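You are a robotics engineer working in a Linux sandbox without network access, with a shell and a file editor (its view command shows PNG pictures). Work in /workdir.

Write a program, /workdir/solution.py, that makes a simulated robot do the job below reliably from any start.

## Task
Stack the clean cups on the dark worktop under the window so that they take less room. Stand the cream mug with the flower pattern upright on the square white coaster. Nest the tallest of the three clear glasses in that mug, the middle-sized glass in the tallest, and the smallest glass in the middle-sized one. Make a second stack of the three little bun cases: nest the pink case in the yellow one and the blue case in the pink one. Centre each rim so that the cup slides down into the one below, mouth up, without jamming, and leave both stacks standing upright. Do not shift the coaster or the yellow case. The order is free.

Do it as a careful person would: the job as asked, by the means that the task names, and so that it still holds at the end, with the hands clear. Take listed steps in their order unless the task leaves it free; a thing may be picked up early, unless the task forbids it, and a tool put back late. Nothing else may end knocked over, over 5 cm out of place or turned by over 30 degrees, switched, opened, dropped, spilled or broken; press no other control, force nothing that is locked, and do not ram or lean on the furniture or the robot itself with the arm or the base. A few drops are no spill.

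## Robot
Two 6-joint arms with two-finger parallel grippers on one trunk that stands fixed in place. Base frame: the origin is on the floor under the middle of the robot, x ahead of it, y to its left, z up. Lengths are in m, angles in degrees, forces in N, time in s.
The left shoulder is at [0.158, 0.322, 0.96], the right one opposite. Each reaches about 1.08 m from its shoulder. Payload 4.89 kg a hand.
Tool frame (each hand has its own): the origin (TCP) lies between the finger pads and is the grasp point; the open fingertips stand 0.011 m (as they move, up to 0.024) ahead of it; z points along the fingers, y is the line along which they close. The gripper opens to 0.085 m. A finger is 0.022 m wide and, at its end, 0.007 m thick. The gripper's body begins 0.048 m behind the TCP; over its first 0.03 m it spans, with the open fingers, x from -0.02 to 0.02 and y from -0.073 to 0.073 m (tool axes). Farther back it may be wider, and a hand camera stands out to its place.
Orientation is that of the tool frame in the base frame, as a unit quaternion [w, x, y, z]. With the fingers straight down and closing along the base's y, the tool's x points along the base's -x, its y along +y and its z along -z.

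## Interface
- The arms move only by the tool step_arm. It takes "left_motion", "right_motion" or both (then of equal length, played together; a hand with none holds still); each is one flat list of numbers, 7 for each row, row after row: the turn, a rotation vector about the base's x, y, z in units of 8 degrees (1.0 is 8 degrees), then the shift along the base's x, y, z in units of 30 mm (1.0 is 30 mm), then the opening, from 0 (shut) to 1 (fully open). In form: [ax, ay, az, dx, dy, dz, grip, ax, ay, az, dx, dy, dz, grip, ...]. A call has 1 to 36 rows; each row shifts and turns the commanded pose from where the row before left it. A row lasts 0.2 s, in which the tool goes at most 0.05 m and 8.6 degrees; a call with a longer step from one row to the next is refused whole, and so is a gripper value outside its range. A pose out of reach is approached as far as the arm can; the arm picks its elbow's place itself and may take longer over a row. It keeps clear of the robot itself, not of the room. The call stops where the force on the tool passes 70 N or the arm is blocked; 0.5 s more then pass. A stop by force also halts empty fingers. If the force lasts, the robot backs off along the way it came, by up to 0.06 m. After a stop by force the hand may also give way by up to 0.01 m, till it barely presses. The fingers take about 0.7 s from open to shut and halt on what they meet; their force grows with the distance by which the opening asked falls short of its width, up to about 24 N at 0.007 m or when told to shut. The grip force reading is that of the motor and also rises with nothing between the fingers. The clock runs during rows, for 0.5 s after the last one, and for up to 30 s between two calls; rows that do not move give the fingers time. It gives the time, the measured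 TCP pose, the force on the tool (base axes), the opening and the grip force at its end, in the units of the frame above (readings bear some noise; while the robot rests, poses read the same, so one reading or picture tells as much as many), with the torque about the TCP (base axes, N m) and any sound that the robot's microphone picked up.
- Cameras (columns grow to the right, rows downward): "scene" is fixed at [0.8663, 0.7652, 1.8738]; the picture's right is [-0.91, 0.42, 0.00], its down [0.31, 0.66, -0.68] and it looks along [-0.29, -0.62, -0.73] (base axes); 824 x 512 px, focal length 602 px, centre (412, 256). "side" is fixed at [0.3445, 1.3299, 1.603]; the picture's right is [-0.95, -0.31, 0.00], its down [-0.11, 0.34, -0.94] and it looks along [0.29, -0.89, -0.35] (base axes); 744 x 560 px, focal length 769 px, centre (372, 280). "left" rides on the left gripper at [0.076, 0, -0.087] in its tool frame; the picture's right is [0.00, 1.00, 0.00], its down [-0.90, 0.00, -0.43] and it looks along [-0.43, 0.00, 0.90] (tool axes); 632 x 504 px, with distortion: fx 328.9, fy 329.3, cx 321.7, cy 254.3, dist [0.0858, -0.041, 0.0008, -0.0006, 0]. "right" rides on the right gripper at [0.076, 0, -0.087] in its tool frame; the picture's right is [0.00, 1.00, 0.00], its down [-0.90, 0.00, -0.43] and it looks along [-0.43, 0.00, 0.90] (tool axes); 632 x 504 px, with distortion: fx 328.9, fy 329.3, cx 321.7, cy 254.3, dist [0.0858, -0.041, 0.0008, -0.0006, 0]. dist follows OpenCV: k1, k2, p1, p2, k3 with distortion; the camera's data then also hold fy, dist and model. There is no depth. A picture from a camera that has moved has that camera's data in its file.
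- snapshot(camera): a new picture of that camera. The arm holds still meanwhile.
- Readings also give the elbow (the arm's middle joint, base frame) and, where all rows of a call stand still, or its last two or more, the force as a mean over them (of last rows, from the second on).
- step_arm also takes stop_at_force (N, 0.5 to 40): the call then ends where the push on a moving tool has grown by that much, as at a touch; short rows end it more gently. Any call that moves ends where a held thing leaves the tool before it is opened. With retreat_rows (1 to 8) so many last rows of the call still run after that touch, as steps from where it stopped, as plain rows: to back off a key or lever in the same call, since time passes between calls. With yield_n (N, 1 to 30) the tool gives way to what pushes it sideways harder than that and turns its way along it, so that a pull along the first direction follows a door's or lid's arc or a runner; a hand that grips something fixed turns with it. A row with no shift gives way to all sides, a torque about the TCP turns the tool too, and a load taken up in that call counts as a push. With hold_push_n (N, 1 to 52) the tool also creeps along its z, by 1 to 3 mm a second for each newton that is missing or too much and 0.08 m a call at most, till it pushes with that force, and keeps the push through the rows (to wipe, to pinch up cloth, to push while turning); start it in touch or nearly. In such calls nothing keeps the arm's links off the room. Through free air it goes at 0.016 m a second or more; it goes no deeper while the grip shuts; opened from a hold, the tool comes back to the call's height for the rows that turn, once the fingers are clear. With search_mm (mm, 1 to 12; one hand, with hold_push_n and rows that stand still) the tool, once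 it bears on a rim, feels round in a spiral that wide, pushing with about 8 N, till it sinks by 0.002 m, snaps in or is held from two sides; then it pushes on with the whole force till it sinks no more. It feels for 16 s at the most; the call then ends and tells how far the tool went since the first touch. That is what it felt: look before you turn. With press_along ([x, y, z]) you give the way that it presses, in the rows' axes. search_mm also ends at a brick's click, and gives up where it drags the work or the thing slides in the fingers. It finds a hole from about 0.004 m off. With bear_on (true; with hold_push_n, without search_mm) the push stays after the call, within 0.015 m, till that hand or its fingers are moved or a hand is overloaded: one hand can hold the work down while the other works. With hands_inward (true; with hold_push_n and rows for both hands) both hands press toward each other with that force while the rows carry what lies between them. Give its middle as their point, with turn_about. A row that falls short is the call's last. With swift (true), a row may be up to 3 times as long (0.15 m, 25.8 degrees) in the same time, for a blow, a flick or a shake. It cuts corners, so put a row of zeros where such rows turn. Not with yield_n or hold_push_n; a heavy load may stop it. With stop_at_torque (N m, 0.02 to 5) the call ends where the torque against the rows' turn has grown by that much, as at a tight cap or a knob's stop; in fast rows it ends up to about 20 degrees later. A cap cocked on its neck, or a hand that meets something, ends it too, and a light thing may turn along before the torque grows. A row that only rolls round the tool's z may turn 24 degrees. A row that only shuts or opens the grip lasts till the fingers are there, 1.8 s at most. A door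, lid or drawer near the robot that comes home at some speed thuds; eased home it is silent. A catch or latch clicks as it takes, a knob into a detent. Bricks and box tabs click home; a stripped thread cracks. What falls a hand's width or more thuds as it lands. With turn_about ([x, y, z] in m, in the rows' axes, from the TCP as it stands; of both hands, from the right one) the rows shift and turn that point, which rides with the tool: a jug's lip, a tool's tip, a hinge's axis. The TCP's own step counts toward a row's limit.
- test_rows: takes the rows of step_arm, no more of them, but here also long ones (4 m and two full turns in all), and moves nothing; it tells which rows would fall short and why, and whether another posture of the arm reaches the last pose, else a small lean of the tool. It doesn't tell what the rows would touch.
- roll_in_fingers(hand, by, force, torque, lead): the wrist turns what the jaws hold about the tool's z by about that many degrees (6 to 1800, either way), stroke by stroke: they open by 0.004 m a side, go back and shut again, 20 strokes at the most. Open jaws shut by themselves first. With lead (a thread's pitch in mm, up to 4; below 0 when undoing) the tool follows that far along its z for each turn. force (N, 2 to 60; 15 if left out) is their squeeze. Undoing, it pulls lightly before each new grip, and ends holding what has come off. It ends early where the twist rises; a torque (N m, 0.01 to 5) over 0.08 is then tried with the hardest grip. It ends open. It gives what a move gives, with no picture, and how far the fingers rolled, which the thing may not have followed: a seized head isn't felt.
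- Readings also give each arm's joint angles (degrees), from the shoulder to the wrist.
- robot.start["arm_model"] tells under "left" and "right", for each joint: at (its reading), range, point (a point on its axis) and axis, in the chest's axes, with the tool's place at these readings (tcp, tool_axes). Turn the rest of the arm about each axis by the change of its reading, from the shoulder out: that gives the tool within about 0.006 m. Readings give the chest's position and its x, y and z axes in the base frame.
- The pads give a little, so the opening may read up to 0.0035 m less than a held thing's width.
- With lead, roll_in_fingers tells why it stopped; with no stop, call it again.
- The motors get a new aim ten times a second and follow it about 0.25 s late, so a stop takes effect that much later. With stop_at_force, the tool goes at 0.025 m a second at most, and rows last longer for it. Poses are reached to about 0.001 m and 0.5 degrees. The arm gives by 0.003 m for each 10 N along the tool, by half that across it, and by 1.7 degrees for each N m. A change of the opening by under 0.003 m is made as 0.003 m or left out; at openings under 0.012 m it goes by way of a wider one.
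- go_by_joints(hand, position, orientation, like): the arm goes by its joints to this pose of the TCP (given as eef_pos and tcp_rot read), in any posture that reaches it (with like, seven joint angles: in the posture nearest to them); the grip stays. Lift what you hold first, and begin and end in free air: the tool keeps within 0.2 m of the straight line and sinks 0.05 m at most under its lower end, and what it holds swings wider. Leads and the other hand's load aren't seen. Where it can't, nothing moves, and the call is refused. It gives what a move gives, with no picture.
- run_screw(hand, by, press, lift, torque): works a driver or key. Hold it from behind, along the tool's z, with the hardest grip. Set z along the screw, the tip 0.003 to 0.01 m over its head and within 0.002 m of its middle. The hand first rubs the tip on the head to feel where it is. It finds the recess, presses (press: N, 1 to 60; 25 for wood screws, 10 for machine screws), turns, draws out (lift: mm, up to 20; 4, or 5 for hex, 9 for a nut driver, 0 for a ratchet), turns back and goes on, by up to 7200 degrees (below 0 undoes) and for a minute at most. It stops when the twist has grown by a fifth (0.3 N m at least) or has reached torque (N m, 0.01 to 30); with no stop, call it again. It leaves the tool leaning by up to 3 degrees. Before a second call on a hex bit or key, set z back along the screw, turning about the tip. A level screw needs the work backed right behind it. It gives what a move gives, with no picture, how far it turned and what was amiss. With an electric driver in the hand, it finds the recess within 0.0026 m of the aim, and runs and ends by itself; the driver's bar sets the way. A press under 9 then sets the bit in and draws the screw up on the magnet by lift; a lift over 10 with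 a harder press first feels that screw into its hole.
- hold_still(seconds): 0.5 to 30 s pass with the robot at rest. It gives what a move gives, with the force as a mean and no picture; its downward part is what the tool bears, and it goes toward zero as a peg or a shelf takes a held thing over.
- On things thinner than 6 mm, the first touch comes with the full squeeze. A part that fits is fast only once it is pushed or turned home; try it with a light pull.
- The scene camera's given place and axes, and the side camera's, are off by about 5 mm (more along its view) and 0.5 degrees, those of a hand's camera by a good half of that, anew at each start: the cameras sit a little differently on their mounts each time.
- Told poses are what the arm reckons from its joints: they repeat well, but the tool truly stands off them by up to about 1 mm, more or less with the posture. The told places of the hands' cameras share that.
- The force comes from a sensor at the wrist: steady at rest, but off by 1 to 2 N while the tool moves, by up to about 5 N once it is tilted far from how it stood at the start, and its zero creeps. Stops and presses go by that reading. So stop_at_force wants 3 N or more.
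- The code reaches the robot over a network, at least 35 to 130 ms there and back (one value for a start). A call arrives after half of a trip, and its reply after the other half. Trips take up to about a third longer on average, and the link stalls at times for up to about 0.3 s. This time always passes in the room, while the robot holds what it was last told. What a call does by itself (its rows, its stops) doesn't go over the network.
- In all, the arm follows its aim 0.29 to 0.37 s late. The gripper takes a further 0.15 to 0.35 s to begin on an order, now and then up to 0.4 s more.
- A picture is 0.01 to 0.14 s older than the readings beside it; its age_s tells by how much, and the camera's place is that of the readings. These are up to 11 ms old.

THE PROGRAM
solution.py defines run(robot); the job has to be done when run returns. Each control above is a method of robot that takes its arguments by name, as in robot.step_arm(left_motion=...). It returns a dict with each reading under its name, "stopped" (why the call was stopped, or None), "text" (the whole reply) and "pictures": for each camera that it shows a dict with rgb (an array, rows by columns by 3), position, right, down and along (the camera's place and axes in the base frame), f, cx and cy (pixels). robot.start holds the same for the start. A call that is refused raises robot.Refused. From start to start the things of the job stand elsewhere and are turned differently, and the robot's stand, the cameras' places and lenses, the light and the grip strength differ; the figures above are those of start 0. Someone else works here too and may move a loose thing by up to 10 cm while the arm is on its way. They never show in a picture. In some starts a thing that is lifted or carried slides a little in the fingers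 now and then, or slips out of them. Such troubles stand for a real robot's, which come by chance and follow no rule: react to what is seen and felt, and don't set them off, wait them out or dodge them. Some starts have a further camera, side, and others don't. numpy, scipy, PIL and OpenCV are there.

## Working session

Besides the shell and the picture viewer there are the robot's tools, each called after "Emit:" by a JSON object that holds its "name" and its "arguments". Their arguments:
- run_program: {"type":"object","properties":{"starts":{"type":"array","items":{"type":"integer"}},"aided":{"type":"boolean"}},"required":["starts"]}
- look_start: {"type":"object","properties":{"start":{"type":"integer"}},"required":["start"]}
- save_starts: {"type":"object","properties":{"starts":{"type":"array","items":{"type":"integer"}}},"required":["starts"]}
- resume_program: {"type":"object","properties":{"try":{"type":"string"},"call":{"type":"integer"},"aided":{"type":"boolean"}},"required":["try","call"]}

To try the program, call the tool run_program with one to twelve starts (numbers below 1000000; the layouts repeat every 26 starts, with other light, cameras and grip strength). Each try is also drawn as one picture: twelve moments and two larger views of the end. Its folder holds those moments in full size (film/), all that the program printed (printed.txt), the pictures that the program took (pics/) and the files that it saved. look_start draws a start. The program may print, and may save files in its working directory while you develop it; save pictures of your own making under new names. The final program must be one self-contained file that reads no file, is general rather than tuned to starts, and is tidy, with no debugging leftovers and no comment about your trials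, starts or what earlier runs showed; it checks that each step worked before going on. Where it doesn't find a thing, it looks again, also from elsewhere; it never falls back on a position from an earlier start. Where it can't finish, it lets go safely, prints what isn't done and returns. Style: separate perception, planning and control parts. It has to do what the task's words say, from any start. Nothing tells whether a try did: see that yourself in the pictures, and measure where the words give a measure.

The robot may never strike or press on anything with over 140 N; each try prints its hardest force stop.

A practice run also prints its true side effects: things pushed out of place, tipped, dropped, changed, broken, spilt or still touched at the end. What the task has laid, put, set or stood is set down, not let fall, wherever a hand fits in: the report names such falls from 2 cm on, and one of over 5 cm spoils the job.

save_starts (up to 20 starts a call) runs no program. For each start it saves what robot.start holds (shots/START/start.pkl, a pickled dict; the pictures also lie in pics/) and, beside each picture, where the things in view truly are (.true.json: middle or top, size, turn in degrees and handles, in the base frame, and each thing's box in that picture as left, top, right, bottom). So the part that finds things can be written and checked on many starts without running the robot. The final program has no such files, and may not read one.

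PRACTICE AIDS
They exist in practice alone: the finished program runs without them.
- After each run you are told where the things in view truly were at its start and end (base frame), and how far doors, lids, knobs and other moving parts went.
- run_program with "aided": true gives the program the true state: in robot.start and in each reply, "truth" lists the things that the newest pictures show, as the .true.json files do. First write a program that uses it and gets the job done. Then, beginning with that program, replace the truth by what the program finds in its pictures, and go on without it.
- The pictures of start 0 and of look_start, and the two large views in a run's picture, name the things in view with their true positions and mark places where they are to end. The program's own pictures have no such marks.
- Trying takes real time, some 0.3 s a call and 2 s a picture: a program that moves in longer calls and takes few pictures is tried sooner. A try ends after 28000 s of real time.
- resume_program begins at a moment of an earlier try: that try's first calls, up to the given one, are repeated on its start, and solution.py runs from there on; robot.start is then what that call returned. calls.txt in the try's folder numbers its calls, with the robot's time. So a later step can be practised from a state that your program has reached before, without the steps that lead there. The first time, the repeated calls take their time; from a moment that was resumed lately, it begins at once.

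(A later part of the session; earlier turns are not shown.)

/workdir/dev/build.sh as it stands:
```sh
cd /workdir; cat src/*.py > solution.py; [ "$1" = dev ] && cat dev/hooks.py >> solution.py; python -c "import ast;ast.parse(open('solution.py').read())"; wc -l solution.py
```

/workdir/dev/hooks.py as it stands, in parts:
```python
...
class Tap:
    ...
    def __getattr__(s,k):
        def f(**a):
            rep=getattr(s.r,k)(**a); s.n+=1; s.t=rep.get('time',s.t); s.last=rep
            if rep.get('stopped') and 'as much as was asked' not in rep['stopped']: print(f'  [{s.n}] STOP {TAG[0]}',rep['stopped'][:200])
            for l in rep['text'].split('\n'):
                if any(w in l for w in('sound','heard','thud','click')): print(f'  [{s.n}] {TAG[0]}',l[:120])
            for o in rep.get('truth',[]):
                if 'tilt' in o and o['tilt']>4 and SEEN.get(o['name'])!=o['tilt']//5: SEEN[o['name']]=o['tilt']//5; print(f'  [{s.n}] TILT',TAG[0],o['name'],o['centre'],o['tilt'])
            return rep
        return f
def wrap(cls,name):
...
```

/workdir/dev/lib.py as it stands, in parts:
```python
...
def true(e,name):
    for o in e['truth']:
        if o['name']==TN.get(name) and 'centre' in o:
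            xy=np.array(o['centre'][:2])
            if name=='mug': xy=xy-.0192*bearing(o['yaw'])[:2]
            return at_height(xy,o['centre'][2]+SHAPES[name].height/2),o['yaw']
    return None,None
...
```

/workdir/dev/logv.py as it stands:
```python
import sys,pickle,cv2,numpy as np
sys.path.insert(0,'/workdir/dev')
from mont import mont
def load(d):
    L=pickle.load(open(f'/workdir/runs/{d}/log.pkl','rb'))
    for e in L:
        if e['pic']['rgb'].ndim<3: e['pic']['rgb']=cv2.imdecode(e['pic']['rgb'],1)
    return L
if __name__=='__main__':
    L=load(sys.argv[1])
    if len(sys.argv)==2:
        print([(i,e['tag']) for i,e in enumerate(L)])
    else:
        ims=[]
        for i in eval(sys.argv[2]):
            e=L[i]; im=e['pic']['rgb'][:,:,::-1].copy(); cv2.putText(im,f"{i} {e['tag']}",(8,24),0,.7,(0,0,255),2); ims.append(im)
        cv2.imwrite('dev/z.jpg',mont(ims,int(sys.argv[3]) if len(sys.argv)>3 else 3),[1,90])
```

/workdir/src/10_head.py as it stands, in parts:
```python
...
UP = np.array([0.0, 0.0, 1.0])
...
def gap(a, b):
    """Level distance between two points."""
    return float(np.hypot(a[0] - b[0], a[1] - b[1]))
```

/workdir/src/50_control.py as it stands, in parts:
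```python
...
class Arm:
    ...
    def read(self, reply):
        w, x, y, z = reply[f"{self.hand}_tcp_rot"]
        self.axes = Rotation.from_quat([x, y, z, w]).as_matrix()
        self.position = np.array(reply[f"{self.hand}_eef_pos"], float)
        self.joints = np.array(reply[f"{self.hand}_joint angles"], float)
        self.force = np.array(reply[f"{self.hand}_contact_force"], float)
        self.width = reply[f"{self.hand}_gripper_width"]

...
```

Emit:
{"name": "run_program", "arguments": {"starts": [0,2,4,8,15,20], "aided": true}}

```text
start 0: the program ran to its end; ended at 249 s after 154 calls; force stops 0; side effects: none; picture: runs/006_start0/film.png
truly, at the start (base frame, m): flowered mug middle [0.825, 0.261, 0.959], turned 147.0 degrees; coaster middle [0.889, 0.029, 0.912], turned 11.0 degrees; tumbler middle [0.768, 0.068, 0.96], turned -144.0 degrees; sill mug top [0.841, 0.251, 0.916], turned 147.0 degrees; juice glass middle [0.809, -0.103, 0.95], turned -117.0 degrees; tumbler top [0.768, 0.068, 0.919], turned -144.0 degrees; sherry glass middle [0.793, -0.225, 0.945], turned 53.0 degrees; juice glass top [0.809, -0.103, 0.919], turned -117.0 degrees; bun case middle [0.926, -0.324, 0.926], turned -143.0 degrees; bun case top [0.79, -0.37, 0.914], turned 60.0 degrees; bun case middle [0.916, -0.164, 0.926], turned -143.0 degrees; bun case top [0.926, -0.324, 0.914], turned -143.0 degrees; microwave start button middle [0.774, -0.482, 1.341], slid to -0.0 (shut 0.0, open 0.002)
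truly, at the end (base frame, m): flowered mug middle [0.875, 0.043, 0.964], turned 134.0 degrees; coaster middle [0.889, 0.029, 0.912], turned 11.0 degrees; tumbler middle [0.888, 0.029, 0.971], turned -142.0 degrees; sill mug top [0.888, 0.029, 0.921], turned 134.0 degrees; juice glass middle [0.888, 0.028, 0.97], turned -106.0 degrees; tumbler top [0.888, 0.029, 0.93], turned -142.0 degrees; sherry glass middle [0.888, 0.028, 0.975], turned 74.0 degrees; juice glass top [0.888, 0.028, 0.939], turned -106.0 degrees; bun case middle [0.786, -0.371, 0.938], turned -150.0 degrees; bun case top [0.786, -0.371, 0.914], turned 62.0 degrees; bun case middle [0.786, -0.371, 0.951], turned -157.0 degrees; bun case top [0.786, -0.371, 0.927], turned -150.0 degrees; microwave start button middle [0.774, -0.482, 1.341], slid to -0.0 (shut 0.0, open 0.002); microwave stop button middle [0.818, -0.482, 1.341], slid to -0.0 (shut 0.0, open 0.002); bun case middle [0.786, -0.371, 0.926], turned 62.0 degrees; microwave time dial middle [0.796, -0.473, 1.437], turned to 0.0 degrees (shut 0.0, open 330.0)
truly, parts that move: microwave start button slides from 0 (shut) to 2 (open) mm: -0 at the start, -0 to -0 on the way, -0 at the end; washing machine soap drawer slides from 0 (shut) to 200 (open) mm: 0 at the start, 0 to 0 on the way, 0 at the end; washing machine program dial turns from 0 (shut) to 315 (open) degrees: -0 at the start, -0 to -0 on the way, -0 at the end; microwave stop button slides from 0 (shut) to 2 (open) mm: -0 at the start, -0 to -0 on the way, -0 at the end; microwave time dial turns from 0 (shut) to 330 (open) degrees: 0 at the start, 0 to 0 on the way, 0 at the end
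 [1.112, -0.118, 0.96] 36
  [110] TILT survey: apple [1.052, -0.141, 0.952] 6
  [117] TILT reach_for:blue case apple [1.112, -0.118, 0.96] 36
  [118] TILT reach_for:blue case apple [1.052, -0.141, 0.952] 6
  [118] TILT reach_for:blue case apple [1.112, -0.118, 0.96] 36
  [119] TILT reach_for:blue case apple [1.052, -0.141, 0.952] 6
  [119] TILT reach_for:blue case apple [1.112, -0.118, 0.96] 36
  [120] TILT reach_for:blue case apple [1.052, -0.141, 0.952] 6
  [120] TILT reach_for:blue case apple [1.112, -0.118, 0.96] 36
  [121] TILT reach_for:blue case apple [1.052, -0.141, 0.952] 6
  [121] TILT reach_for:blue case apple [1.112, -0.118, 0.96] 36
  [122] TILT reach_for:blue case apple [1.052, -0.141, 0.952] 6
  [122] TILT reach_for:blue case apple [1.112, -0.118, 0.96] 36
  [123] TILT lift:blue case apple [1.052, -0.141, 0.952] 6
  [123] TILT lift:blue case apple [1.112, -0.118, 0.96] 36
  [124] TILT lift:blue case apple [1.052, -0.141, 0.952] 6
  [124] TILT lift:blue case apple [1.112, -0.118, 0.96] 36
  [125] TILT lift:blue case apple [1.052, -0.141, 0.952] 6
  [125] TILT lift:blue case apple [1.112, -0.118, 0.96] 36
  [126] TILT deliver:blue case apple [1.052, -0.141, 0.952] 6
  [135] TILT transfer:mug apple [1.112, -0.118, 0.96] 36
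  [135] TILT transfer:mug apple [1.153, -0.062, 0.953] 24
  [136] TILT transfer:mug apple [1.052, -0.141, 0.952] 6
  [136] TILT transfer:mug apple [1.112, -0.118, 0.96] 36
  [136] TILT transfer:mug apple [1.153, -0.062, 0.953] 24
  [146] TILT deliver:mug apple [1.052, -0.141, 0.952] 6
  [146] TILT deliver:mug apple [1.112, -0.118, 0.96] 36
  [147] TILT deliver:mug apple [1.052, -0.141, 0.952] 6
  [147] TILT deliver:mug apple [1.112, -0.118, 0.96] 36
  [148] TILT deliver:mug apple [1.052, -0.141, 0.952] 6
  [148] TILT deliver:mug apple [1.112, -0.118, 0.96] 36
  [149] TILT deliver:mug apple [1.052, -0.141, 0.952] 6
  [149] TILT deliver:mug apple [1.112, -0.118, 0.96] 36
  [150] TILT deliver:mug apple [1.052, -0.141, 0.952] 6
  [150] TILT deliver:mug apple [1.112, -0.118, 0.96] 36
  [151] TILT transfer:mug apple [1.052, -0.141, 0.952] 6
  [151] TILT transfer:mug apple [1.112, -0.118, 0.96] 36
  [152] TILT transfer:mug apple [1.052, -0.141, 0.952] 6
  [152] TILT transfer:mug apple [1.112, -0.118, 0.96] 36
  [152] TILT transfer:mug apple [1.153, -0.062, 0.953] 24
  [153] TILT arrived:mug apple [1.052, -0.141, 0.952] 6
  [153] TILT arrived:mug apple [1.112, -0.118, 0.96] 36
  [153] TILT arrived:mug apple [1.153, -0.062, 0.953] 24

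start 2: the program ran to its end; ended at 244 s after 159 calls; force stops 0; side effects: none; picture: runs/006_start2/film.png
truly, at the start (base frame, m): flowered mug middle [0.87, 0.235, 0.959], turned 76.0 degrees; coaster middle [0.706, -0.143, 0.912], turned 20.0 degrees; tumbler middle [0.745, 0.09, 0.96], turned 56.0 degrees; juice glass middle [0.723, 0.202, 0.95], turned 105.0 degrees; tumbler top [0.745, 0.09, 0.919], turned 56.0 degrees; sherry glass middle [0.864, -0.158, 0.945], turned 159.0 degrees; juice glass top [0.723, 0.202, 0.919], turned 105.0 degrees; bun case middle [0.924, -0.349, 0.926], turned 147.0 degrees; bun case top [0.76, -0.277, 0.914], turned -155.0 degrees; bun case middle [0.706, -0.012, 0.926], turned -174.0 degrees; bun case top [0.924, -0.349, 0.914], turned 147.0 degrees
truly, at the end (base frame, m): flowered mug middle [0.717, -0.129, 0.964], turned 52.0 degrees; coaster middle [0.706, -0.143, 0.912], turned 19.0 degrees; tumbler middle [0.706, -0.145, 0.971], turned 37.0 degrees; sill mug top [0.706, -0.143, 0.921], turned 52.0 degrees; juice glass middle [0.708, -0.145, 0.97], turned 72.0 degrees; tumbler top [0.706, -0.145, 0.93], turned 37.0 degrees; sherry glass middle [0.708, -0.145, 0.975], turned 149.0 degrees; juice glass top [0.708, -0.145, 0.939], turned 72.0 degrees; bun case middle [0.758, -0.278, 0.938], turned 150.0 degrees; bun case top [0.758, -0.278, 0.914], turned -155.0 degrees; bun case middle [0.758, -0.278, 0.951], turned 166.0 degrees; bun case top [0.758, -0.278, 0.926], turned 150.0 degrees; microwave start button middle [0.724, -0.482, 1.341], slid to -0.0 (shut 0.0, open 0.002); microwave stop button middle [0.768, -0.482, 1.341], slid to -0.0 (shut 0.0, open 0.002); microwave time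 dial middle [0.746, -0.473, 1.437], turned to 0.0 degrees (shut 0.0, open 330.0); bun case middle [0.758, -0.278, 0.926], turned -155.0 degrees
truly, parts that move: washing machine soap drawer slides from 0 (shut) to 200 (open) mm: 0 at the start, 0 to 0 on the way, 0 at the end; microwave start button slides from 0 (shut) to 2 (open) mm: -0 at the start, -0 to -0 on the way, -0 at the end; microwave stop button slides from 0 (shut) to 2 (open) mm: -0 at the start, -0 to -0 on the way, -0 at the end; microwave time dial turns from 0 (shut) to 330 (open) degrees: 0 at the start, 0 to 0 on the way, 0 at the end; washing machine program dial turns from 0 (shut) to 315 (open) degrees: -0 at the start, -0 to -0 on the way, -0 at the end; toaster lever slides from 0 (shut) to 74 (open) mm: -0 at the start, -0 to -0 on the way, -0 at the end

  [130] TILT lift:blue case apple [1.062, -0.117, 0.96] 36
  [131] TILT lift:blue case apple [1.002, -0.141, 0.952] 6
  [131] TILT lift:blue case apple [1.062, -0.117, 0.96] 36
  [132] TILT deliver:blue case apple [1.002, -0.141, 0.952] 6
  [132] TILT deliver:blue case avocado [1.056, -0.188, 0.94] 19
  [132] TILT deliver:blue case avocado [1.028, -0.084, 0.936] 40
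  [132] TILT deliver:blue case apple [1.062, -0.117, 0.96] 36
  [133] TILT deliver:blue case apple [1.002, -0.141, 0.952] 6
  [133] TILT deliver:blue case avocado [1.056, -0.188, 0.94] 19
  [133] TILT deliver:blue case avocado [1.028, -0.084, 0.936] 40
  [133] TILT deliver:blue case apple [1.062, -0.117, 0.96] 36
  [134] TILT deliver:blue case apple [1.002, -0.141, 0.952] 6
  [134] TILT deliver:blue case avocado [1.056, -0.188, 0.94] 19
  [134] TILT deliver:blue case avocado [1.028, -0.084, 0.936] 40
  [134] TILT deliver:blue case apple [1.062, -0.117, 0.96] 36
  [135] TILT deliver:blue case apple [1.002, -0.141, 0.952] 6
  [135] TILT deliver:blue case avocado [1.056, -0.188, 0.94] 19
  [135] TILT deliver:blue case avocado [1.028, -0.084, 0.936] 40
  [135] TILT deliver:blue case apple [1.062, -0.117, 0.96] 36
  [136] TILT deliver:blue case apple [1.002, -0.141, 0.952] 6
  [136] TILT deliver:blue case avocado [1.056, -0.188, 0.94] 19
  [136] TILT deliver:blue case avocado [1.028, -0.084, 0.936] 40
  [136] TILT deliver:blue case apple [1.062, -0.117, 0.96] 36
  [137] TILT transfer:blue case apple [1.002, -0.141, 0.952] 6
  [137] TILT transfer:blue case avocado [1.056, -0.188, 0.94] 19
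  [137] TILT transfer:blue case avocado [1.028, -0.084, 0.936] 40
  [137] TILT transfer:blue case apple [1.062, -0.117, 0.96] 36
  [138] TILT transfer:blue case apple [1.002, -0.141, 0.952] 6
  [138] TILT transfer:blue case avocado [1.056, -0.188, 0.94] 19
  [138] TILT transfer:blue case avocado [1.028, -0.084, 0.936] 40
  [138] TILT transfer:blue case apple [1.062, -0.117, 0.96] 36
  [139] TILT arrived:blue case apple [1.002, -0.141, 0.952] 6
  [139] TILT arrived:blue case avocado [1.056, -0.188, 0.94] 19
  [139] TILT arrived:blue case avocado [1.028, -0.084, 0.936] 40
  [139] TILT arrived:blue case apple [1.062, -0.117, 0.96] 36
  [140] TILT transfer:mug apple [1.002, -0.141, 0.952] 6
  [140] TILT transfer:mug apple [1.062, -0.117, 0.96] 36
  [140] TILT transfer:mug avocado [1.056, -0.188, 0.94] 19
  [141] TILT transfer:mug apple [1.002, -0.141, 0.952] 6
  [141] TILT transfer:mug avocado [1.028, -0.084, 0.936] 40

start 4: the program ran to its end; ended at 209 s after 124 calls; force stops 0; side effects: none; picture: runs/006_start4/film.png
truly, at the start (base frame, m): flowered mug middle [1.006, 0.166, 0.959], turned 80.0 degrees; coaster middle [0.819, 0.076, 0.912], turned -135.0 degrees; tumbler middle [0.864, 0.217, 0.96], turned -154.0 degrees; sill mug top [1.003, 0.148, 0.916], turned 80.0 degrees; juice glass middle [0.875, -0.09, 0.95], turned -113.0 degrees; tumbler top [0.864, 0.217, 0.919], turned -154.0 degrees; sherry glass middle [0.76, -0.249, 0.945], turned 24.0 degrees; juice glass top [0.875, -0.09, 0.919], turned -113.0 degrees; bun case middle [0.944, -0.245, 0.926], turned 120.0 degrees; bun case top [0.84, -0.347, 0.914], turned 158.0 degrees; bun case middle [1.027, -0.36, 0.926], turned -120.0 degrees; bun case top [0.944, -0.245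, 0.914], turned 120.0 degrees
truly, at the end (base frame, m): flowered mug middle [0.813, 0.093, 0.964], turned 107.0 degrees; coaster middle [0.819, 0.076, 0.912], turned -135.0 degrees; tumbler middle [0.819, 0.074, 0.971], turned -128.0 degrees; sill mug top [0.819, 0.075, 0.921], turned 107.0 degrees; juice glass middle [0.821, 0.074, 0.97], turned -76.0 degrees; tumbler top [0.819, 0.074, 0.93], turned -128.0 degrees; sherry glass middle [0.76, -0.249, 0.945], turned 24.0 degrees; juice glass top [0.821, 0.074, 0.939], turned -76.0 degrees; bun case middle [0.839, -0.348, 0.938], turned 117.0 degrees; bun case top [0.839, -0.347, 0.914], turned 158.0 degrees; bun case middle [0.839, -0.348, 0.951], turned -116.0 degrees; bun case top [0.839, -0.347, 0.927], turned 117.0 degrees; microwave start button middle [0.824, -0.482, 1.341], slid to -0.0 (shut 0.0, open 0.002); microwave stop button middle [0.868, -0.482, 1.341], slid to -0.0 (shut 0.0, open 0.002); bun case middle [0.839, -0.347, 0.926], turned 158.0 degrees; microwave time dial middle [0.846, -0.473, 1.437], turned to 0.0 degrees (shut 0.0, open 330.0)
truly, parts that move: washing machine soap drawer slides from 0 (shut) to 200 (open) mm: 0 at the start, 0 to 0 on the way, 0 at the end; washing machine program dial turns from 0 (shut) to 315 (open) degrees: -0 at the start, -0 to -0 on the way, -0 at the end; microwave start button slides from 0 (shut) to 2 (open) mm: -0 at the start, -0 to -0 on the way, -0 at the end; microwave stop button slides from 0 (shut) to 2 (open) mm: -0 at the start, -0 to -0 on the way, -0 at the end; microwave time dial turns from 0 (shut) to 330 (open) degrees: 0 at the start, 0 to 0 on the way, 0 at the end; toaster lever slides from 0 (shut) to 74 (open) mm: -0 at the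 start, -0 to -0 on the way, -0 at the end
11, 0.925] 13
  [57] TILT deliver:tall glass apple [1.203, -0.061, 0.953] 24
  [57] TILT deliver:tall glass apple [1.102, -0.141, 0.952] 6
  [58] TILT deliver:tall glass date [1.231, 0.063, 0.924] 119
  [58] TILT deliver:tall glass date [1.224, 0.034, 0.923] 33
  [59] TILT deliver:tall glass date [1.231, 0.063, 0.924] 119
  [59] TILT deliver:tall glass date [1.224, 0.034, 0.923] 33
  [60] TILT deliver:tall glass date [1.231, 0.063, 0.924] 119
  [60] TILT deliver:tall glass date [1.224, 0.034, 0.923] 33
  [61] TILT deliver:tall glass date [1.231, 0.063, 0.924] 119
  [61] TILT deliver:tall glass date [1.224, 0.034, 0.923] 33
  [62] TILT transfer:tall glass date [1.231, 0.063, 0.924] 119
  [62] TILT transfer:tall glass date [1.224, 0.034, 0.923] 33
  [63] TILT transfer:tall glass date [1.231, 0.063, 0.924] 119
  [63] TILT transfer:tall glass date [1.224, 0.034, 0.923] 33
  [64] TILT arrived:tall glass date [1.228, 0.011, 0.925] 13
  [68] TILT reach_for:pink case avocado [1.156, -0.188, 0.94] 19
  [68] TILT reach_for:pink case avocado [1.128, -0.084, 0.936] 40
  [69] TILT reach_for:pink case avocado [1.156, -0.188, 0.94] 19
  [69] TILT reach_for:pink case avocado [1.128, -0.084, 0.936] 40
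  [70] TILT reach_for:pink case avocado [1.156, -0.188, 0.94] 19
  [70] TILT reach_for:pink case avocado [1.128, -0.084, 0.936] 40
  [71] TILT reach_for:pink case avocado [1.156, -0.188, 0.94] 19
  [71] TILT reach_for:pink case avocado [1.128, -0.084, 0.936] 40
  [72] TILT reach_for:pink case avocado [1.156, -0.188, 0.94] 19
  [72] TILT reach_for:pink case avocado [1.128, -0.084, 0.936] 40
  [73] TILT reach_for:pink case avocado [1.156, -0.188, 0.94] 19
  [73] TILT reach_for:pink case avocado [1.128, -0.084, 0.936] 40
  [74] TILT lift:pink case avocado [1.156, -0.188, 0.94] 19
  [74] TILT lift:pink case avocado [1.128, -0.084, 0.936] 40
  [75] TILT lift:pink case avocado [1.156, -0.188, 0.94] 19
  [75] TILT lift:pink case avocado [1.128, -0.084, 0.936] 40
  [76] TILT lift:pink case avocado [1.156, -0.188, 0.94] 19
  [76] TILT lift:pink case avocado [1.128, -0.084, 0.936] 40
  [77] TILT deliver:pink case avocado [1.156, -0.188, 0.94] 19
  [105] TILT transfer:mug avocado [1.128, -0.084, 0.936] 40
  [107] TILT reach_for:mug apple [1.203, -0.061, 0.953] 24
  [107] TILT reach_for:mug apple [1.102, -0.141, 0.952] 6
  [112] TILT reach_for:mug apple [1.203, -0.061, 0.953] 24
  [118] TILT deliver:mug apple [1.102, -0.141, 0.952] 6
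Not done: the small glass is not in the middle glass.

start 8: the program ran to its end; ended at 227 s after 132 calls; force stops 0; side effects: coaster was pushed out of place; picture: runs/006_start8/film.png
truly, at the start (base frame, m): flowered mug middle [0.92, 0.382, 0.959], turned 27.0 degrees; coaster middle [0.932, 0.121, 0.912], turned 102.0 degrees; tumbler middle [0.731, 0.107, 0.96], turned -56.0 degrees; sill mug top [0.903, 0.374, 0.916], turned 27.0 degrees; juice glass middle [0.785, -0.206, 0.95], turned -176.0 degrees; tumbler top [0.731, 0.107, 0.919], turned -56.0 degrees; sherry glass middle [0.847, -0.112, 0.945], turned -96.0 degrees; juice glass top [0.785, -0.206, 0.919], turned -176.0 degrees; bun case middle [0.873, -0.228, 0.926], turned 90.0 degrees; bun case top [0.902, -0.324, 0.914], turned 81.0 degrees; bun case middle [0.92, -0.14, 0.926], turned -180.0 degrees; bun case top [0.873, -0.228, 0.914], turned 90.0 degrees
truly, at the end (base frame, m): flowered mug middle [0.952, 0.122, 0.959], turned 9.0 degrees; coaster middle [0.947, 0.036, 0.912], turned 101.0 degrees; tumbler middle [0.933, 0.119, 0.966], turned -51.0 degrees; sill mug top [0.934, 0.119, 0.916], turned 9.0 degrees; juice glass middle [0.934, 0.117, 0.965], turned -156.0 degrees; tumbler top [0.933, 0.119, 0.925], turned -51.0 degrees; sherry glass middle [0.934, 0.117, 0.97], turned -79.0 degrees; juice glass top [0.934, 0.117, 0.934], turned -156.0 degrees; bun case middle [0.9, -0.325, 0.938], turned 79.0 degrees; bun case top [0.901, -0.325, 0.914], turned 79.0 degrees; bun case middle [0.9, -0.324, 0.951], turned 168.0 degrees; bun case top [0.901, -0.325, 0.927], turned 79.0 degrees; microwave start button middle [0.774, -0.482, 1.341], slid to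 -0.0 (shut 0.0, open 0.002); microwave stop button middle [0.818, -0.482, 1.341], slid to -0.0 (shut 0.0, open 0.002); microwave time dial middle [0.796, -0.473, 1.437], turned to 0.0 degrees (shut 0.0, open 330.0)
truly, parts that move: washing machine soap drawer slides from 0 (shut) to 200 (open) mm: 0 at the start, 0 to 0 on the way, 0 at the end; washing machine program dial turns from 0 (shut) to 315 (open) degrees: -0 at the start, -0 to -0 on the way, -0 at the end; microwave start button slides from 0 (shut) to 2 (open) mm: -0 at the start, -0 to -0 on the way, -0 at the end; microwave stop button slides from 0 (shut) to 2 (open) mm: -0 at the start, -0 to -0 on the way, -0 at the end; microwave time dial turns from 0 (shut) to 330 (open) degrees: 0 at the start, 0 to 0 on the way, 0 at the end
ink case avocado [1.078, -0.084, 0.936] 40
  [78] TILT reach_for:pink case avocado [1.106, -0.188, 0.94] 19
  [78] TILT reach_for:pink case avocado [1.078, -0.084, 0.936] 40
  [79] TILT reach_for:pink case avocado [1.106, -0.188, 0.94] 19
  [79] TILT reach_for:pink case avocado [1.078, -0.084, 0.936] 40
  [80] TILT reach_for:pink case avocado [1.106, -0.188, 0.94] 19
  [80] TILT reach_for:pink case avocado [1.078, -0.084, 0.936] 40
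  [81] TILT reach_for:pink case avocado [1.106, -0.188, 0.94] 19
  [81] TILT reach_for:pink case avocado [1.078, -0.084, 0.936] 40
  [82] TILT reach_for:pink case avocado [1.106, -0.188, 0.94] 19
  [82] TILT reach_for:pink case avocado [1.078, -0.084, 0.936] 40
  [83] TILT lift:pink case avocado [1.106, -0.188, 0.94] 19
  [83] TILT lift:pink case avocado [1.078, -0.084, 0.936] 40
  [84] TILT lift:pink case avocado [1.106, -0.188, 0.94] 19
  [84] TILT lift:pink case avocado [1.078, -0.084, 0.936] 40
  [85] TILT lift:pink case avocado [1.106, -0.188, 0.94] 19
  [85] TILT lift:pink case avocado [1.078, -0.084, 0.936] 40
  [86] TILT deliver:pink case avocado [1.106, -0.188, 0.94] 19
  [96] TILT reach_for:blue case avocado [1.078, -0.084, 0.936] 40
  [96] TILT reach_for:blue case apple [1.112, -0.117, 0.96] 36
  [97] TILT reach_for:blue case apple [1.052, -0.141, 0.952] 6
  [97] TILT reach_for:blue case apple [1.112, -0.117, 0.96] 36
  [98] TILT reach_for:blue case apple [1.052, -0.141, 0.952] 6
  [98] TILT reach_for:blue case avocado [1.106, -0.188, 0.94] 19
  [99] TILT reach_for:blue case avocado [1.078, -0.084, 0.936] 40
  [99] TILT reach_for:blue case avocado [1.106, -0.188, 0.94] 19
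  [100] TILT reach_for:blue case avocado [1.078, -0.084, 0.936] 40
  [100] TILT reach_for:blue case avocado [1.106, -0.188, 0.94] 19
  [101] TILT reach_for:blue case avocado [1.078, -0.084, 0.936] 40
  [101] TILT reach_for:blue case avocado [1.106, -0.188, 0.94] 19
  [102] TILT lift:blue case avocado [1.078, -0.084, 0.936] 40
  [102] TILT lift:blue case avocado [1.106, -0.188, 0.94] 19
  [103] TILT lift:blue case avocado [1.078, -0.084, 0.936] 40
  [103] TILT lift:blue case avocado [1.106, -0.188, 0.94] 19
  [104] TILT lift:blue case avocado [1.078, -0.084, 0.936] 40
  [104] TILT lift:blue case avocado [1.106, -0.188, 0.94] 19
  [109] TILT deliver:blue case bun case [0.901, -0.325, 0.939] 5
  [114] TILT transfer:mug avocado [1.078, -0.084, 0.936] 40
  [114] TILT transfer:mug date [1.178, 0.011, 0.925] 13
Looking again: the mug is not in the fingers.

start 15: the program ran to its end; ended at 238 s after 138 calls; force stops 0; side effects: none; picture: runs/006_start15/film.png
truly, at the start (base frame, m): flowered mug middle [1.037, 0.149, 0.959], turned 157.0 degrees; coaster middle [0.904, -0.006, 0.912], turned 99.0 degrees; tumbler middle [0.811, 0.27, 0.96], turned -163.0 degrees; sill mug top [1.054, 0.142, 0.916], turned 157.0 degrees; juice glass middle [0.783, 0.119, 0.95], turned 58.0 degrees; tumbler top [0.811, 0.27, 0.919], turned -163.0 degrees; sherry glass middle [0.722, -0.184, 0.945], turned 171.0 degrees; juice glass top [0.783, 0.119, 0.919], turned 58.0 degrees; bun case middle [0.856, -0.333, 0.926], turned -132.0 degrees; bun case top [0.733, -0.262, 0.914], turned -178.0 degrees; bun case middle [0.929, -0.166, 0.926], turned -167.0 degrees; bun case top [0.856, -0.333, 0.914], turned -132.0 degrees
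truly, at the end (base frame, m): flowered mug middle [0.888, 0.006, 0.964], turned 146.0 degrees; coaster middle [0.904, -0.006, 0.912], turned 99.0 degrees; tumbler middle [0.905, -0.005, 0.971], turned 177.0 degrees; sill mug top [0.903, -0.004, 0.921], turned 146.0 degrees; juice glass middle [0.905, -0.007, 0.97], turned 48.0 degrees; tumbler top [0.905, -0.005, 0.93], turned 177.0 degrees; sherry glass middle [0.905, -0.007, 0.975], turned 177.0 degrees; juice glass top [0.905, -0.007, 0.939], turned 48.0 degrees; bun case middle [0.732, -0.262, 0.938], turned -132.0 degrees; bun case top [0.732, -0.262, 0.914], turned -179.0 degrees; bun case middle [0.732, -0.262, 0.951], turned -177.0 degrees; bun case top [0.732, -0.262, 0.927], turned -132.0 degrees; microwave start button middle [0.774, -0.482, 1.341], slid to -0.0 (shut 0.0, open 0.002); bun case middle [0.732, -0.262, 0.926], turned -179.0 degrees; microwave stop button middle [0.818, -0.482, 1.341], slid to -0.0 (shut 0.0, open 0.002); microwave time dial middle [0.796, -0.473, 1.437], turned to 0.0 degrees (shut 0.0, open 330.0)
truly, parts that move: washing machine soap drawer slides from 0 (shut) to 200 (open) mm: 0 at the start, 0 to 0 on the way, 0 at the end; microwave start button slides from 0 (shut) to 2 (open) mm: -0 at the start, -0 to -0 on the way, -0 at the end; microwave stop button slides from 0 (shut) to 2 (open) mm: -0 at the start, -0 to -0 on the way, -0 at the end; microwave time dial turns from 0 (shut) to 330 (open) degrees: 0 at the start, 0 to 0 on the way, 0 at the end; washing machine program dial turns from 0 (shut) to 315 (open) degrees: -0 at the start, -0 to -0 on the way, -0 at the end
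sfer:mug apple [1.052, -0.141, 0.952] 6
  [120] TILT transfer:mug apple [1.112, -0.117, 0.96] 36
  [121] TILT reach_for:mug date [1.181, 0.063, 0.924] 119
  [121] TILT reach_for:mug date [1.174, 0.034, 0.923] 33
  [121] TILT reach_for:mug date [1.202, 0.052, 0.924] 13
  [122] TILT reach_for:mug date [1.181, 0.063, 0.924] 119
  [122] TILT reach_for:mug date [1.174, 0.034, 0.923] 33
  [122] TILT reach_for:mug date [1.202, 0.052, 0.924] 13
  [123] TILT reach_for:mug date [1.181, 0.063, 0.924] 119
  [123] TILT reach_for:mug date [1.174, 0.034, 0.923] 33
  [123] TILT reach_for:mug date [1.202, 0.052, 0.924] 13
  [124] TILT reach_for:mug date [1.181, 0.063, 0.924] 119
  [124] TILT reach_for:mug date [1.174, 0.034, 0.923] 33
  [124] TILT reach_for:mug date [1.202, 0.052, 0.924] 13
  [125] TILT reach_for:mug date [1.181, 0.063, 0.924] 119
  [125] TILT reach_for:mug date [1.174, 0.034, 0.923] 33
  [125] TILT reach_for:mug date [1.202, 0.052, 0.924] 13
  [126] TILT reach_for:mug date [1.181, 0.063, 0.924] 119
  [126] TILT reach_for:mug date [1.174, 0.034, 0.923] 33
  [126] TILT reach_for:mug date [1.202, 0.052, 0.924] 13
  [127] TILT lift:mug date [1.181, 0.063, 0.924] 119
  [127] TILT lift:mug date [1.174, 0.034, 0.923] 33
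  [127] TILT lift:mug date [1.202, 0.052, 0.924] 13
  [128] TILT lift:mug date [1.181, 0.063, 0.924] 119
  [128] TILT lift:mug date [1.174, 0.034, 0.923] 33
  [128] TILT lift:mug date [1.202, 0.052, 0.924] 13
  [129] TILT lift:mug date [1.181, 0.063, 0.924] 119
  [129] TILT lift:mug date [1.174, 0.034, 0.923] 33
  [129] TILT lift:mug date [1.202, 0.052, 0.924] 13
  [130] TILT deliver:mug apple [1.052, -0.141, 0.952] 6
  [130] TILT deliver:mug apple [1.112, -0.117, 0.96] 36
  [131] TILT deliver:mug apple [1.052, -0.141, 0.952] 6
  [131] TILT deliver:mug apple [1.112, -0.117, 0.96] 36
  [132] TILT deliver:mug apple [1.052, -0.141, 0.952] 6
  [132] TILT deliver:mug apple [1.112, -0.117, 0.96] 36
  [133] TILT deliver:mug apple [1.052, -0.141, 0.952] 6
  [133] TILT deliver:mug apple [1.112, -0.117, 0.96] 36
  [134] TILT deliver:mug apple [1.052, -0.141, 0.952] 6
  [134] TILT deliver:mug apple [1.112, -0.117, 0.96] 36
  [135] TILT transfer:mug apple [1.052, -0.141, 0.952] 6
  [135] TILT transfer:mug apple [1.112, -0.117, 0.96] 36
  [136] TILT transfer:mug apple [1.052, -0.141, 0.952] 6
  [136] TILT transfer:mug apple [1.112, -0.117, 0.96] 36
  [137] TILT arrived:mug apple [1.052, -0.141, 0.952] 6
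  [137] TILT arrived:mug apple [1.112, -0.117, 0.96] 36

start 20: the program ran to its end; ended at 300 s after 180 calls; force stops 0; side effects: none; picture: runs/006_start20/film.png
truly, at the start (base frame, m): flowered mug middle [0.886, 0.187, 0.959], turned -138.0 degrees; coaster middle [1.052, 0.108, 0.912], turned -87.0 degrees; tumbler middle [0.858, -0.022, 0.96], turned -2.0 degrees; sill mug top [0.9, 0.2, 0.916], turned -138.0 degrees; juice glass middle [0.958, -0.032, 0.95], turned -15.0 degrees; tumbler top [0.858, -0.022, 0.919], turned -2.0 degrees; sherry glass middle [0.884, -0.208, 0.945], turned -134.0 degrees; juice glass top [0.958, -0.032, 0.919], turned -15.0 degrees; bun case middle [1.007, -0.406, 0.926], turned 53.0 degrees; bun case top [0.83, -0.322, 0.914], turned 57.0 degrees; bun case middle [0.795, -0.191, 0.926], turned -104.0 degrees; bun case top [1.007, -0.406, 0.914], turned 53.0 degrees
truly, at the end (base frame, m): flowered mug middle [1.036, 0.096, 0.964], turned -145.0 degrees; coaster middle [1.052, 0.108, 0.912], turned -87.0 degrees; tumbler middle [1.053, 0.107, 0.971], turned 0.0 degrees; sill mug top [1.051, 0.107, 0.921], turned -145.0 degrees; juice glass middle [1.054, 0.107, 0.97], turned -37.0 degrees; tumbler top [1.053, 0.107, 0.93], turned 0.0 degrees; sherry glass middle [1.054, 0.107, 0.975], turned -140.0 degrees; juice glass top [1.054, 0.107, 0.939], turned -37.0 degrees; bun case middle [0.827, -0.324, 0.938], turned 59.0 degrees; bun case top [0.827, -0.324, 0.914], turned 58.0 degrees; bun case middle [0.826, -0.324, 0.951], turned -110.0 degrees; bun case top [0.827, -0.324, 0.927], turned 59.0 degrees; microwave start button middle [0.824, -0.532, 1.341], slid to -0.0 (shut 0.0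, open 0.002); bun case middle [0.827, -0.324, 0.926], turned 58.0 degrees; microwave stop button middle [0.868, -0.532, 1.341], slid to -0.0 (shut 0.0, open 0.002); microwave time dial middle [0.846, -0.523, 1.437], turned to 0.0 degrees (shut 0.0, open 330.0)
truly, parts that move: washing machine soap drawer slides from 0 (shut) to 200 (open) mm: 0 at the start, 0 to 0 on the way, 0 at the end; washing machine program dial turns from 0 (shut) to 315 (open) degrees: -0 at the start, -0 to -0 on the way, -0 at the end; microwave start button slides from 0 (shut) to 2 (open) mm: -0 at the start, -0 to -0 on the way, -0 at the end; microwave stop button slides from 0 (shut) to 2 (open) mm: -0 at the start, -0 to -0 on the way, -0 at the end; microwave time dial turns from 0 (shut) to 330 (open) degrees: 0 at the start, 0 to 0 on the way, 0 at the end; washing machine power button slides from 0 (shut) to 2 (open) mm: -0 at the start, -0 to -0 on the way, -0 at the end; toaster lever slides from 0 (shut) to 74 (open) mm: -0 at the start, -0 to -0 on the way, -0 at the end
TILT deliver:pink case bun case [0.828, -0.323, 0.927] 5
  [156] above deliver:blue case 3.2
  [161] TILT transfer:mug date [1.224, -0.016, 0.923] 33
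  [161] TILT transfer:mug date [1.252, 0.002, 0.924] 13
  [162] TILT transfer:mug date [1.231, 0.012, 0.924] 119
  [162] TILT transfer:mug date [1.224, -0.016, 0.923] 33
  [162] TILT transfer:mug date [1.252, 0.002, 0.924] 13
  [163] TILT reach_for:mug date [1.231, 0.012, 0.924] 119
  [165] TILT reach_for:mug date [1.224, -0.016, 0.923] 33
  [166] TILT reach_for:mug date [1.231, 0.012, 0.924] 119
  [166] TILT reach_for:mug date [1.224, -0.016, 0.923] 33
  [167] TILT reach_for:mug date [1.231, 0.012, 0.924] 119
  [167] TILT reach_for:mug date [1.224, -0.016, 0.923] 33
  [168] TILT reach_for:mug date [1.231, 0.012, 0.924] 119
  [168] TILT reach_for:mug date [1.224, -0.016, 0.923] 33
  [169] TILT lift:mug date [1.231, 0.012, 0.924] 119
  [169] TILT lift:mug date [1.224, -0.016, 0.923] 33
  [170] TILT lift:mug date [1.231, 0.012, 0.924] 119
  [170] TILT lift:mug date [1.224, -0.016, 0.923] 33
  [171] TILT lift:mug date [1.231, 0.012, 0.924] 119
  [171] TILT lift:mug date [1.224, -0.016, 0.923] 33
  [172] TILT deliver:mug date [1.231, 0.012, 0.924] 119
  [172] TILT deliver:mug date [1.224, -0.016, 0.923] 33
  [172] TILT deliver:mug date [1.252, 0.002, 0.924] 13
  [173] TILT deliver:mug date [1.231, 0.012, 0.924] 119
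  [173] TILT deliver:mug date [1.224, -0.016, 0.923] 33
  [173] TILT deliver:mug date [1.252, 0.002, 0.924] 13
  [174] TILT deliver:mug date [1.231, 0.012, 0.924] 119
  [174] TILT deliver:mug date [1.224, -0.016, 0.923] 33
  [174] TILT deliver:mug date [1.252, 0.002, 0.924] 13
  [175] TILT deliver:mug date [1.231, 0.012, 0.924] 119
  [175] TILT deliver:mug date [1.224, -0.016, 0.923] 33
  [175] TILT deliver:mug date [1.252, 0.002, 0.924] 13
  [176] TILT deliver:mug date [1.231, 0.012, 0.924] 119
  [176] TILT deliver:mug date [1.224, -0.016, 0.923] 33
  [176] TILT deliver:mug date [1.252, 0.002, 0.924] 13
  [177] TILT transfer:mug date [1.231, 0.012, 0.924] 119
  [177] TILT transfer:mug date [1.224, -0.016, 0.923] 33
  [177] TILT transfer:mug date [1.252, 0.002, 0.924] 13
  [178] TILT transfer:mug date [1.231, 0.012, 0.924] 119
  [178] TILT transfer:mug date [1.224, -0.016, 0.923] 33
  [178] TILT transfer:mug date [1.252, 0.002, 0.924] 13
  [179] TILT arrived:mug date [1.231, 0.012, 0.924] 119
  [179] TILT arrived:mug date [1.224, -0.016, 0.923] 33
  [179] TILT arrived:mug date [1.252, 0.002, 0.924] 13
```

```bash
cd /workdir && python - <<'E'
s=open('dev/hooks.py').read()
a=s.index("            for o in rep.get('truth',[]):"); b=s.index("            return rep")
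s=s[:a]+"""            for o in rep.get('truth',[]):
                if o['name'] in ('flowered mug','tumbler','juice glass','sherry glass','bun case') and o.get('tilt',0)>8 and SEEN.get(o['name'])!=o['tilt']//15:
                    SEEN[o['name']]=o['tilt']//15; print(f'  [{s.n}] TILT',TAG[0],o['name'],o['centre'],o['tilt'])
"""+s[b:]
open('dev/hooks.py','w').write(s)
E
for s in 0 2 4 8 15 20; do echo == $s; grep -v TILT runs/006_start$s/printed.txt; done
cat > dev/tr.py <<'E'
# trace of a run: each look, what was found, against the truth
exec(open('dev/lib.py').read())
L=pickle.load(open(f'/workdir/runs/{sys.argv[1]}/log.pkl','rb'))
ids=eval(sys.argv[2]) if len(sys.argv)>2 else range(len(L))
def tcase(e,xy,z):
    c=[o for o in e['truth'] if o['name']=='bun case' and 'centre' in o]
    if not c: return None
    o=min(c,key=lambda o:gap(o['centre'],xy)+abs(o['centre'][2]+.0155-z)); return np.array(o['centre'])+.0155*UP
for i in ids:
    e=L[i]; out=f"{i:3d} c{e['call']:3d} t{e['t']:4.0f} {e['hand'][0]} {e['tag']:24s} w{e['width']:.4f}"
    for n,m,a,s in e['found']:
        t=tcase(e,m,m[2]) if 'case' in n else true(e,n)[0]
        out+=f" | {n[:6]} @{m[0]:.3f},{m[1]:.3f},{m[2]:.3f} "
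        out+=(f"d({1e3*(s['xy'][0]-m[0]):+.1f},{1e3*(s['xy'][1]-m[1]):+.1f}) s{s['score']:.2f} r{1e3*s['rise']:+.0f}" if s else 'NONE')
        if t is not None: out+=f" T({1e3*(t[0]-m[0]):+.1f},{1e3*(t[1]-m[1]):+.1f},{1e3*(t[2]-m[2]):+.0f})"
    if 'above' in e: out+=f" above {np.round(1e3*np.array(e['above']),1)}"
    print(out)
E
python dev/tr.py 006_start8
```

```text
== 0
Looking again: the blue case is not where it was.
== 2
  [66] STOP deliver:tall glass stopped in row 8 (left hand): the held thing left the tool; the commanded pose is now the measured one
Looking again: the left arm was stopped in row 8 (left hand): the held thing left the tool; the commanded pose is now the measured one.
== 4
Not done: the small glass is not in the middle glass.
== 8
Looking again: the mug is not in the fingers.
== 15
  jam 0.0487
== 20
  jam 0.0488
  jam 0.0488
  [60] above deliver:middle glass -3.8
Looking again: the middle glass did not come to rest where it should.
  [156] above deliver:blue case 3.2
  0 c  2 t   6 l survey:                  w0.0853
  1 c  4 t   8 l survey:                  w0.0853
  2 c  6 t  10 l survey:                  w0.0853
  3 c  9 t  21 r survey:                  w0.0853
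  4 c 11 t  24 r survey:                  w0.0853
  5 c 13 t  26 r survey:                  w0.0853
  6 c 16 t  42 l transfer:small glass     w0.0853 | middle @0.785,-0.207,0.990 d(+0.7,+0.6) s0.71 r+2 T(+0.1,+1.2,+0)
  7 c 18 t  44 l reach_for:small glass    w0.0853 | small  @0.847,-0.113,0.980 d(+0.7,+1.0) s0.74 r+0 T(-0.3,+1.2,+0)
  8 c 20 t  47 l reach_for:small glass    w0.0645 | small  @0.848,-0.112,0.980 d(+0.2,+0.2) s0.76 r-1 T(-1.1,+0.2,+0)
  9 c 22 t  49 l reach_for:small glass    w0.0645 | small  @0.848,-0.112,0.980 d(-0.3,+0.1) s0.70 r+0 T(-1.2,+0.1,+0)
 10 c 25 t  53 l lift:small glass         w0.0496 | small  @0.848,-0.113,0.992 d(-0.3,+0.4) s0.59 r+0 T(-1.3,+0.6,+0)
 11 c 27 t  57 l deliver:small glass      w0.0496 | small  @0.786,-0.206,1.073 d(-0.1,-0.6) s0.62 r+0 T(-0.7,-0.0,-0) above [-0.2]
 12 c 35 t  70 l arrived:small glass      w0.0636 | small  @0.786,-0.207,0.989 d(-0.7,+1.8) s0.50 r+12 T(-0.6,+0.5,+1)
 13 c 37 t  74 l transfer:middle glass    w0.0853 | tall g @0.732,0.106,1.010 d(-0.7,+0.5) s0.84 r+2 T(-1.1,+0.6,+0)
 14 c 39 t  78 l reach_for:middle glass   w0.0853 | middle @0.786,-0.207,0.990 d(+1.1,+0.5) s0.74 r+0 T(-0.6,+0.5,+0)
 15 c 41 t  80 l reach_for:middle glass   w0.0703 | middle @0.787,-0.206,0.990 d(+0.1,-0.3) s0.79 r-2 T(-1.6,+0.0,+0)
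 16 c 43 t  82 l reach_for:middle glass   w0.0703 | middle @0.787,-0.206,0.990 d(-0.1,+0.1) s0.73 r-1 T(-1.7,+0.3,+0)
 17 c 46 t  86 l lift:middle glass        w0.0548 | middle @0.787,-0.206,1.002 d(+0.3,-0.1) s0.69 r+0 T(-1.1,+0.0,+0)
 18 c 48 t  91 l deliver:middle glass     w0.0548 | middle @0.731,0.107,1.103 d(+0.8,+0.3) s0.68 r-1 T(-1.5,-0.2,-0) above [0.]
 19 c 54 t 103 l arrived:middle glass     w0.0699 | middle @0.731,0.107,0.999 d(-0.7,-5.1) s0.81 r+4 T(-1.4,-4.9,+0)
 20 c 56 t 106 l transfer:tall glass      w0.0853 | mug @0.904,0.374,1.008 d(+0.4,+0.4) s0.85 r+2 T(-1.4,-0.8,+0)
 21 c 58 t 110 l reach_for:tall glass     w0.0853 | tall g @0.731,0.107,1.010 d(-0.3,-2.7) s0.82 r+2 T(-0.4,-2.9,+0)
 22 c 60 t 112 l reach_for:tall glass     w0.0819 | tall g @0.731,0.104,1.010 d(-0.2,-0.2) s0.75 r+1 T(-0.1,-0.1,+0)
 23 c 62 t 114 l reach_for:tall glass     w0.0819 | tall g @0.731,0.104,1.010 d(-0.0,+0.1) s0.71 r+1 T(+0.1,+0.0,+0)
 24 c 65 t 118 l lift:tall glass          w0.0664 | tall g @0.731,0.104,1.021 d(-0.1,-0.1) s0.64 r+1 T(-0.1,+0.3,-0)
 25 c 67 t 124 l deliver:tall glass       w0.0664 | tall g @0.904,0.375,1.122 d(+0.2,+0.5) s0.50 r+1 T(-0.3,-0.2,-0) above [0.3]
 26 c 73 t 135 l arrived:tall glass       w0.0819 | tall g @0.905,0.374,1.016 d(-0.1,+0.1) s0.86 r+3 T(-0.7,-0.5,+0)
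 27 c 76 t 143 r transfer:pink case       w0.0853 | yellow @0.904,-0.327,0.941 d(-2.0,+1.2) s0.74 r+4 T(-1.6,+2.8,+0)
 28 c 78 t 145 r reach_for:pink case      w0.0853 | pink c @0.874,-0.230,0.941 d(-0.4,+1.4) s0.75 r+5 T(-0.6,+2.2,+0)
 29 c 80 t 147 r reach_for:pink case      w0.0823 | pink c @0.873,-0.229,0.941 d(-0.1,-0.1) s0.78 r+3 T(-0.2,+0.8,+0)
 30 c 82 t 149 r reach_for:pink case      w0.0819 | pink c @0.873,-0.229,0.941 d(-0.1,+0.2) s0.83 r+3 T(-0.1,+0.8,+0)
 31 c 85 t 153 r lift:pink case           w0.0527 | pink c @0.873,-0.229,0.953 d(+1.2,-0.6) s0.43 r+3 T(+1.1,+1.0,-1)
 32 c 87 t 156 r deliver:pink case        w0.0527 | pink c @0.902,-0.326,0.984 d(+0.1,+0.4) s0.45 r+4 T(-0.1,+1.7,-1) above [0.7]
 33 c 93 t 165 r arrived:pink case        w0.0819 | pink c @0.902,-0.326,0.954 d(-0.1,+0.3) s0.72 r+5 T(-0.6,+1.6,-1)
 34 c 95 t 167 r transfer:blue case       w0.0853 | pink c @0.902,-0.326,0.954 d(-0.3,+0.6) s0.74 r+5 T(-0.6,+1.6,-1)
 35 c 97 t 170 r reach_for:blue case      w0.0853 | blue c @0.922,-0.142,0.941 d(-1.5,+1.0) s0.68 r+5 T(-1.5,+1.6,+0)
 36 c 99 t 172 r reach_for:blue case      w0.0819 | blue c @0.920,-0.141,0.941 d(+0.2,-0.5) s0.68 r+3 T(-0.0,+0.6,+0)
 37 c101 t 174 r reach_for:blue case      w0.0819 | blue c @0.920,-0.141,0.941 d(-0.1,+0.3) s0.78 r+3 T(-0.2,+1.1,+0)
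 38 c104 t 178 r lift:blue case           w0.0525 | blue c @0.920,-0.141,0.952 d(+0.9,-0.1) s0.39 r+6 T(+1.0,+0.1,+0)
 39 c106 t 182 r deliver:blue case        w0.0525 | blue c @0.901,-0.325,0.998 d(+0.1,+0.1) s0.39 r+4 T(+0.2,+1.2,-0) above [-1.6]
 40 c112 t 191 r arrived:blue case        w0.0823 | blue c @0.901,-0.325,0.967 d(-1.4,-0.6) s0.71 r+3 T(-1.3,+1.0,-1)
 41 c115 t 200 l transfer:mug             w0.0848 | coaste @0.933,0.121,0.915 d(+0.4,+0.4) s0.90 r+0 T(-1.4,+0.1,-1)
 42 c117 t 204 l reach_for:mug            w0.0848 | mug @0.905,0.374,1.008 d(+0.8,+0.5) s0.76 r+0 T(-0.9,+0.1,+0)
 43 c119 t 206 l reach_for:mug            w0.0848 | mug @0.905,0.375,1.008 d(+0.1,-0.5) s0.68 r-1 T(-1.8,-0.4,+0)
 44 c121 t 208 l reach_for:mug            w0.0848 | mug @0.906,0.374,1.008 d(+0.5,+0.2) s0.63 r-1 T(-1.8,+0.1,+0)
 45 c124 t 212 l lift:mug                 w0.0792 | mug @0.905,0.375,1.022 d(-0.9,+1.4) s0.36 r-11 T(-2.7,+0.3,-14)
 46 c126 t 216 l deliver:mug              w0.0792 | mug @0.934,0.121,1.024 NONE T(-1.8,-1.6,-14)
 47 c127 t 216 l let_go_safely:mug        w0.0792 | mug @0.934,0.121,1.024 NONE T(-1.8,-1.6,-14)
 48 c131 t 222 l arrived:mug              w0.0853 | mug @0.934,0.121,1.013 d(+1.0,-1.4) s0.62 r-5 T(-0.8,-2.3,-5)
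```

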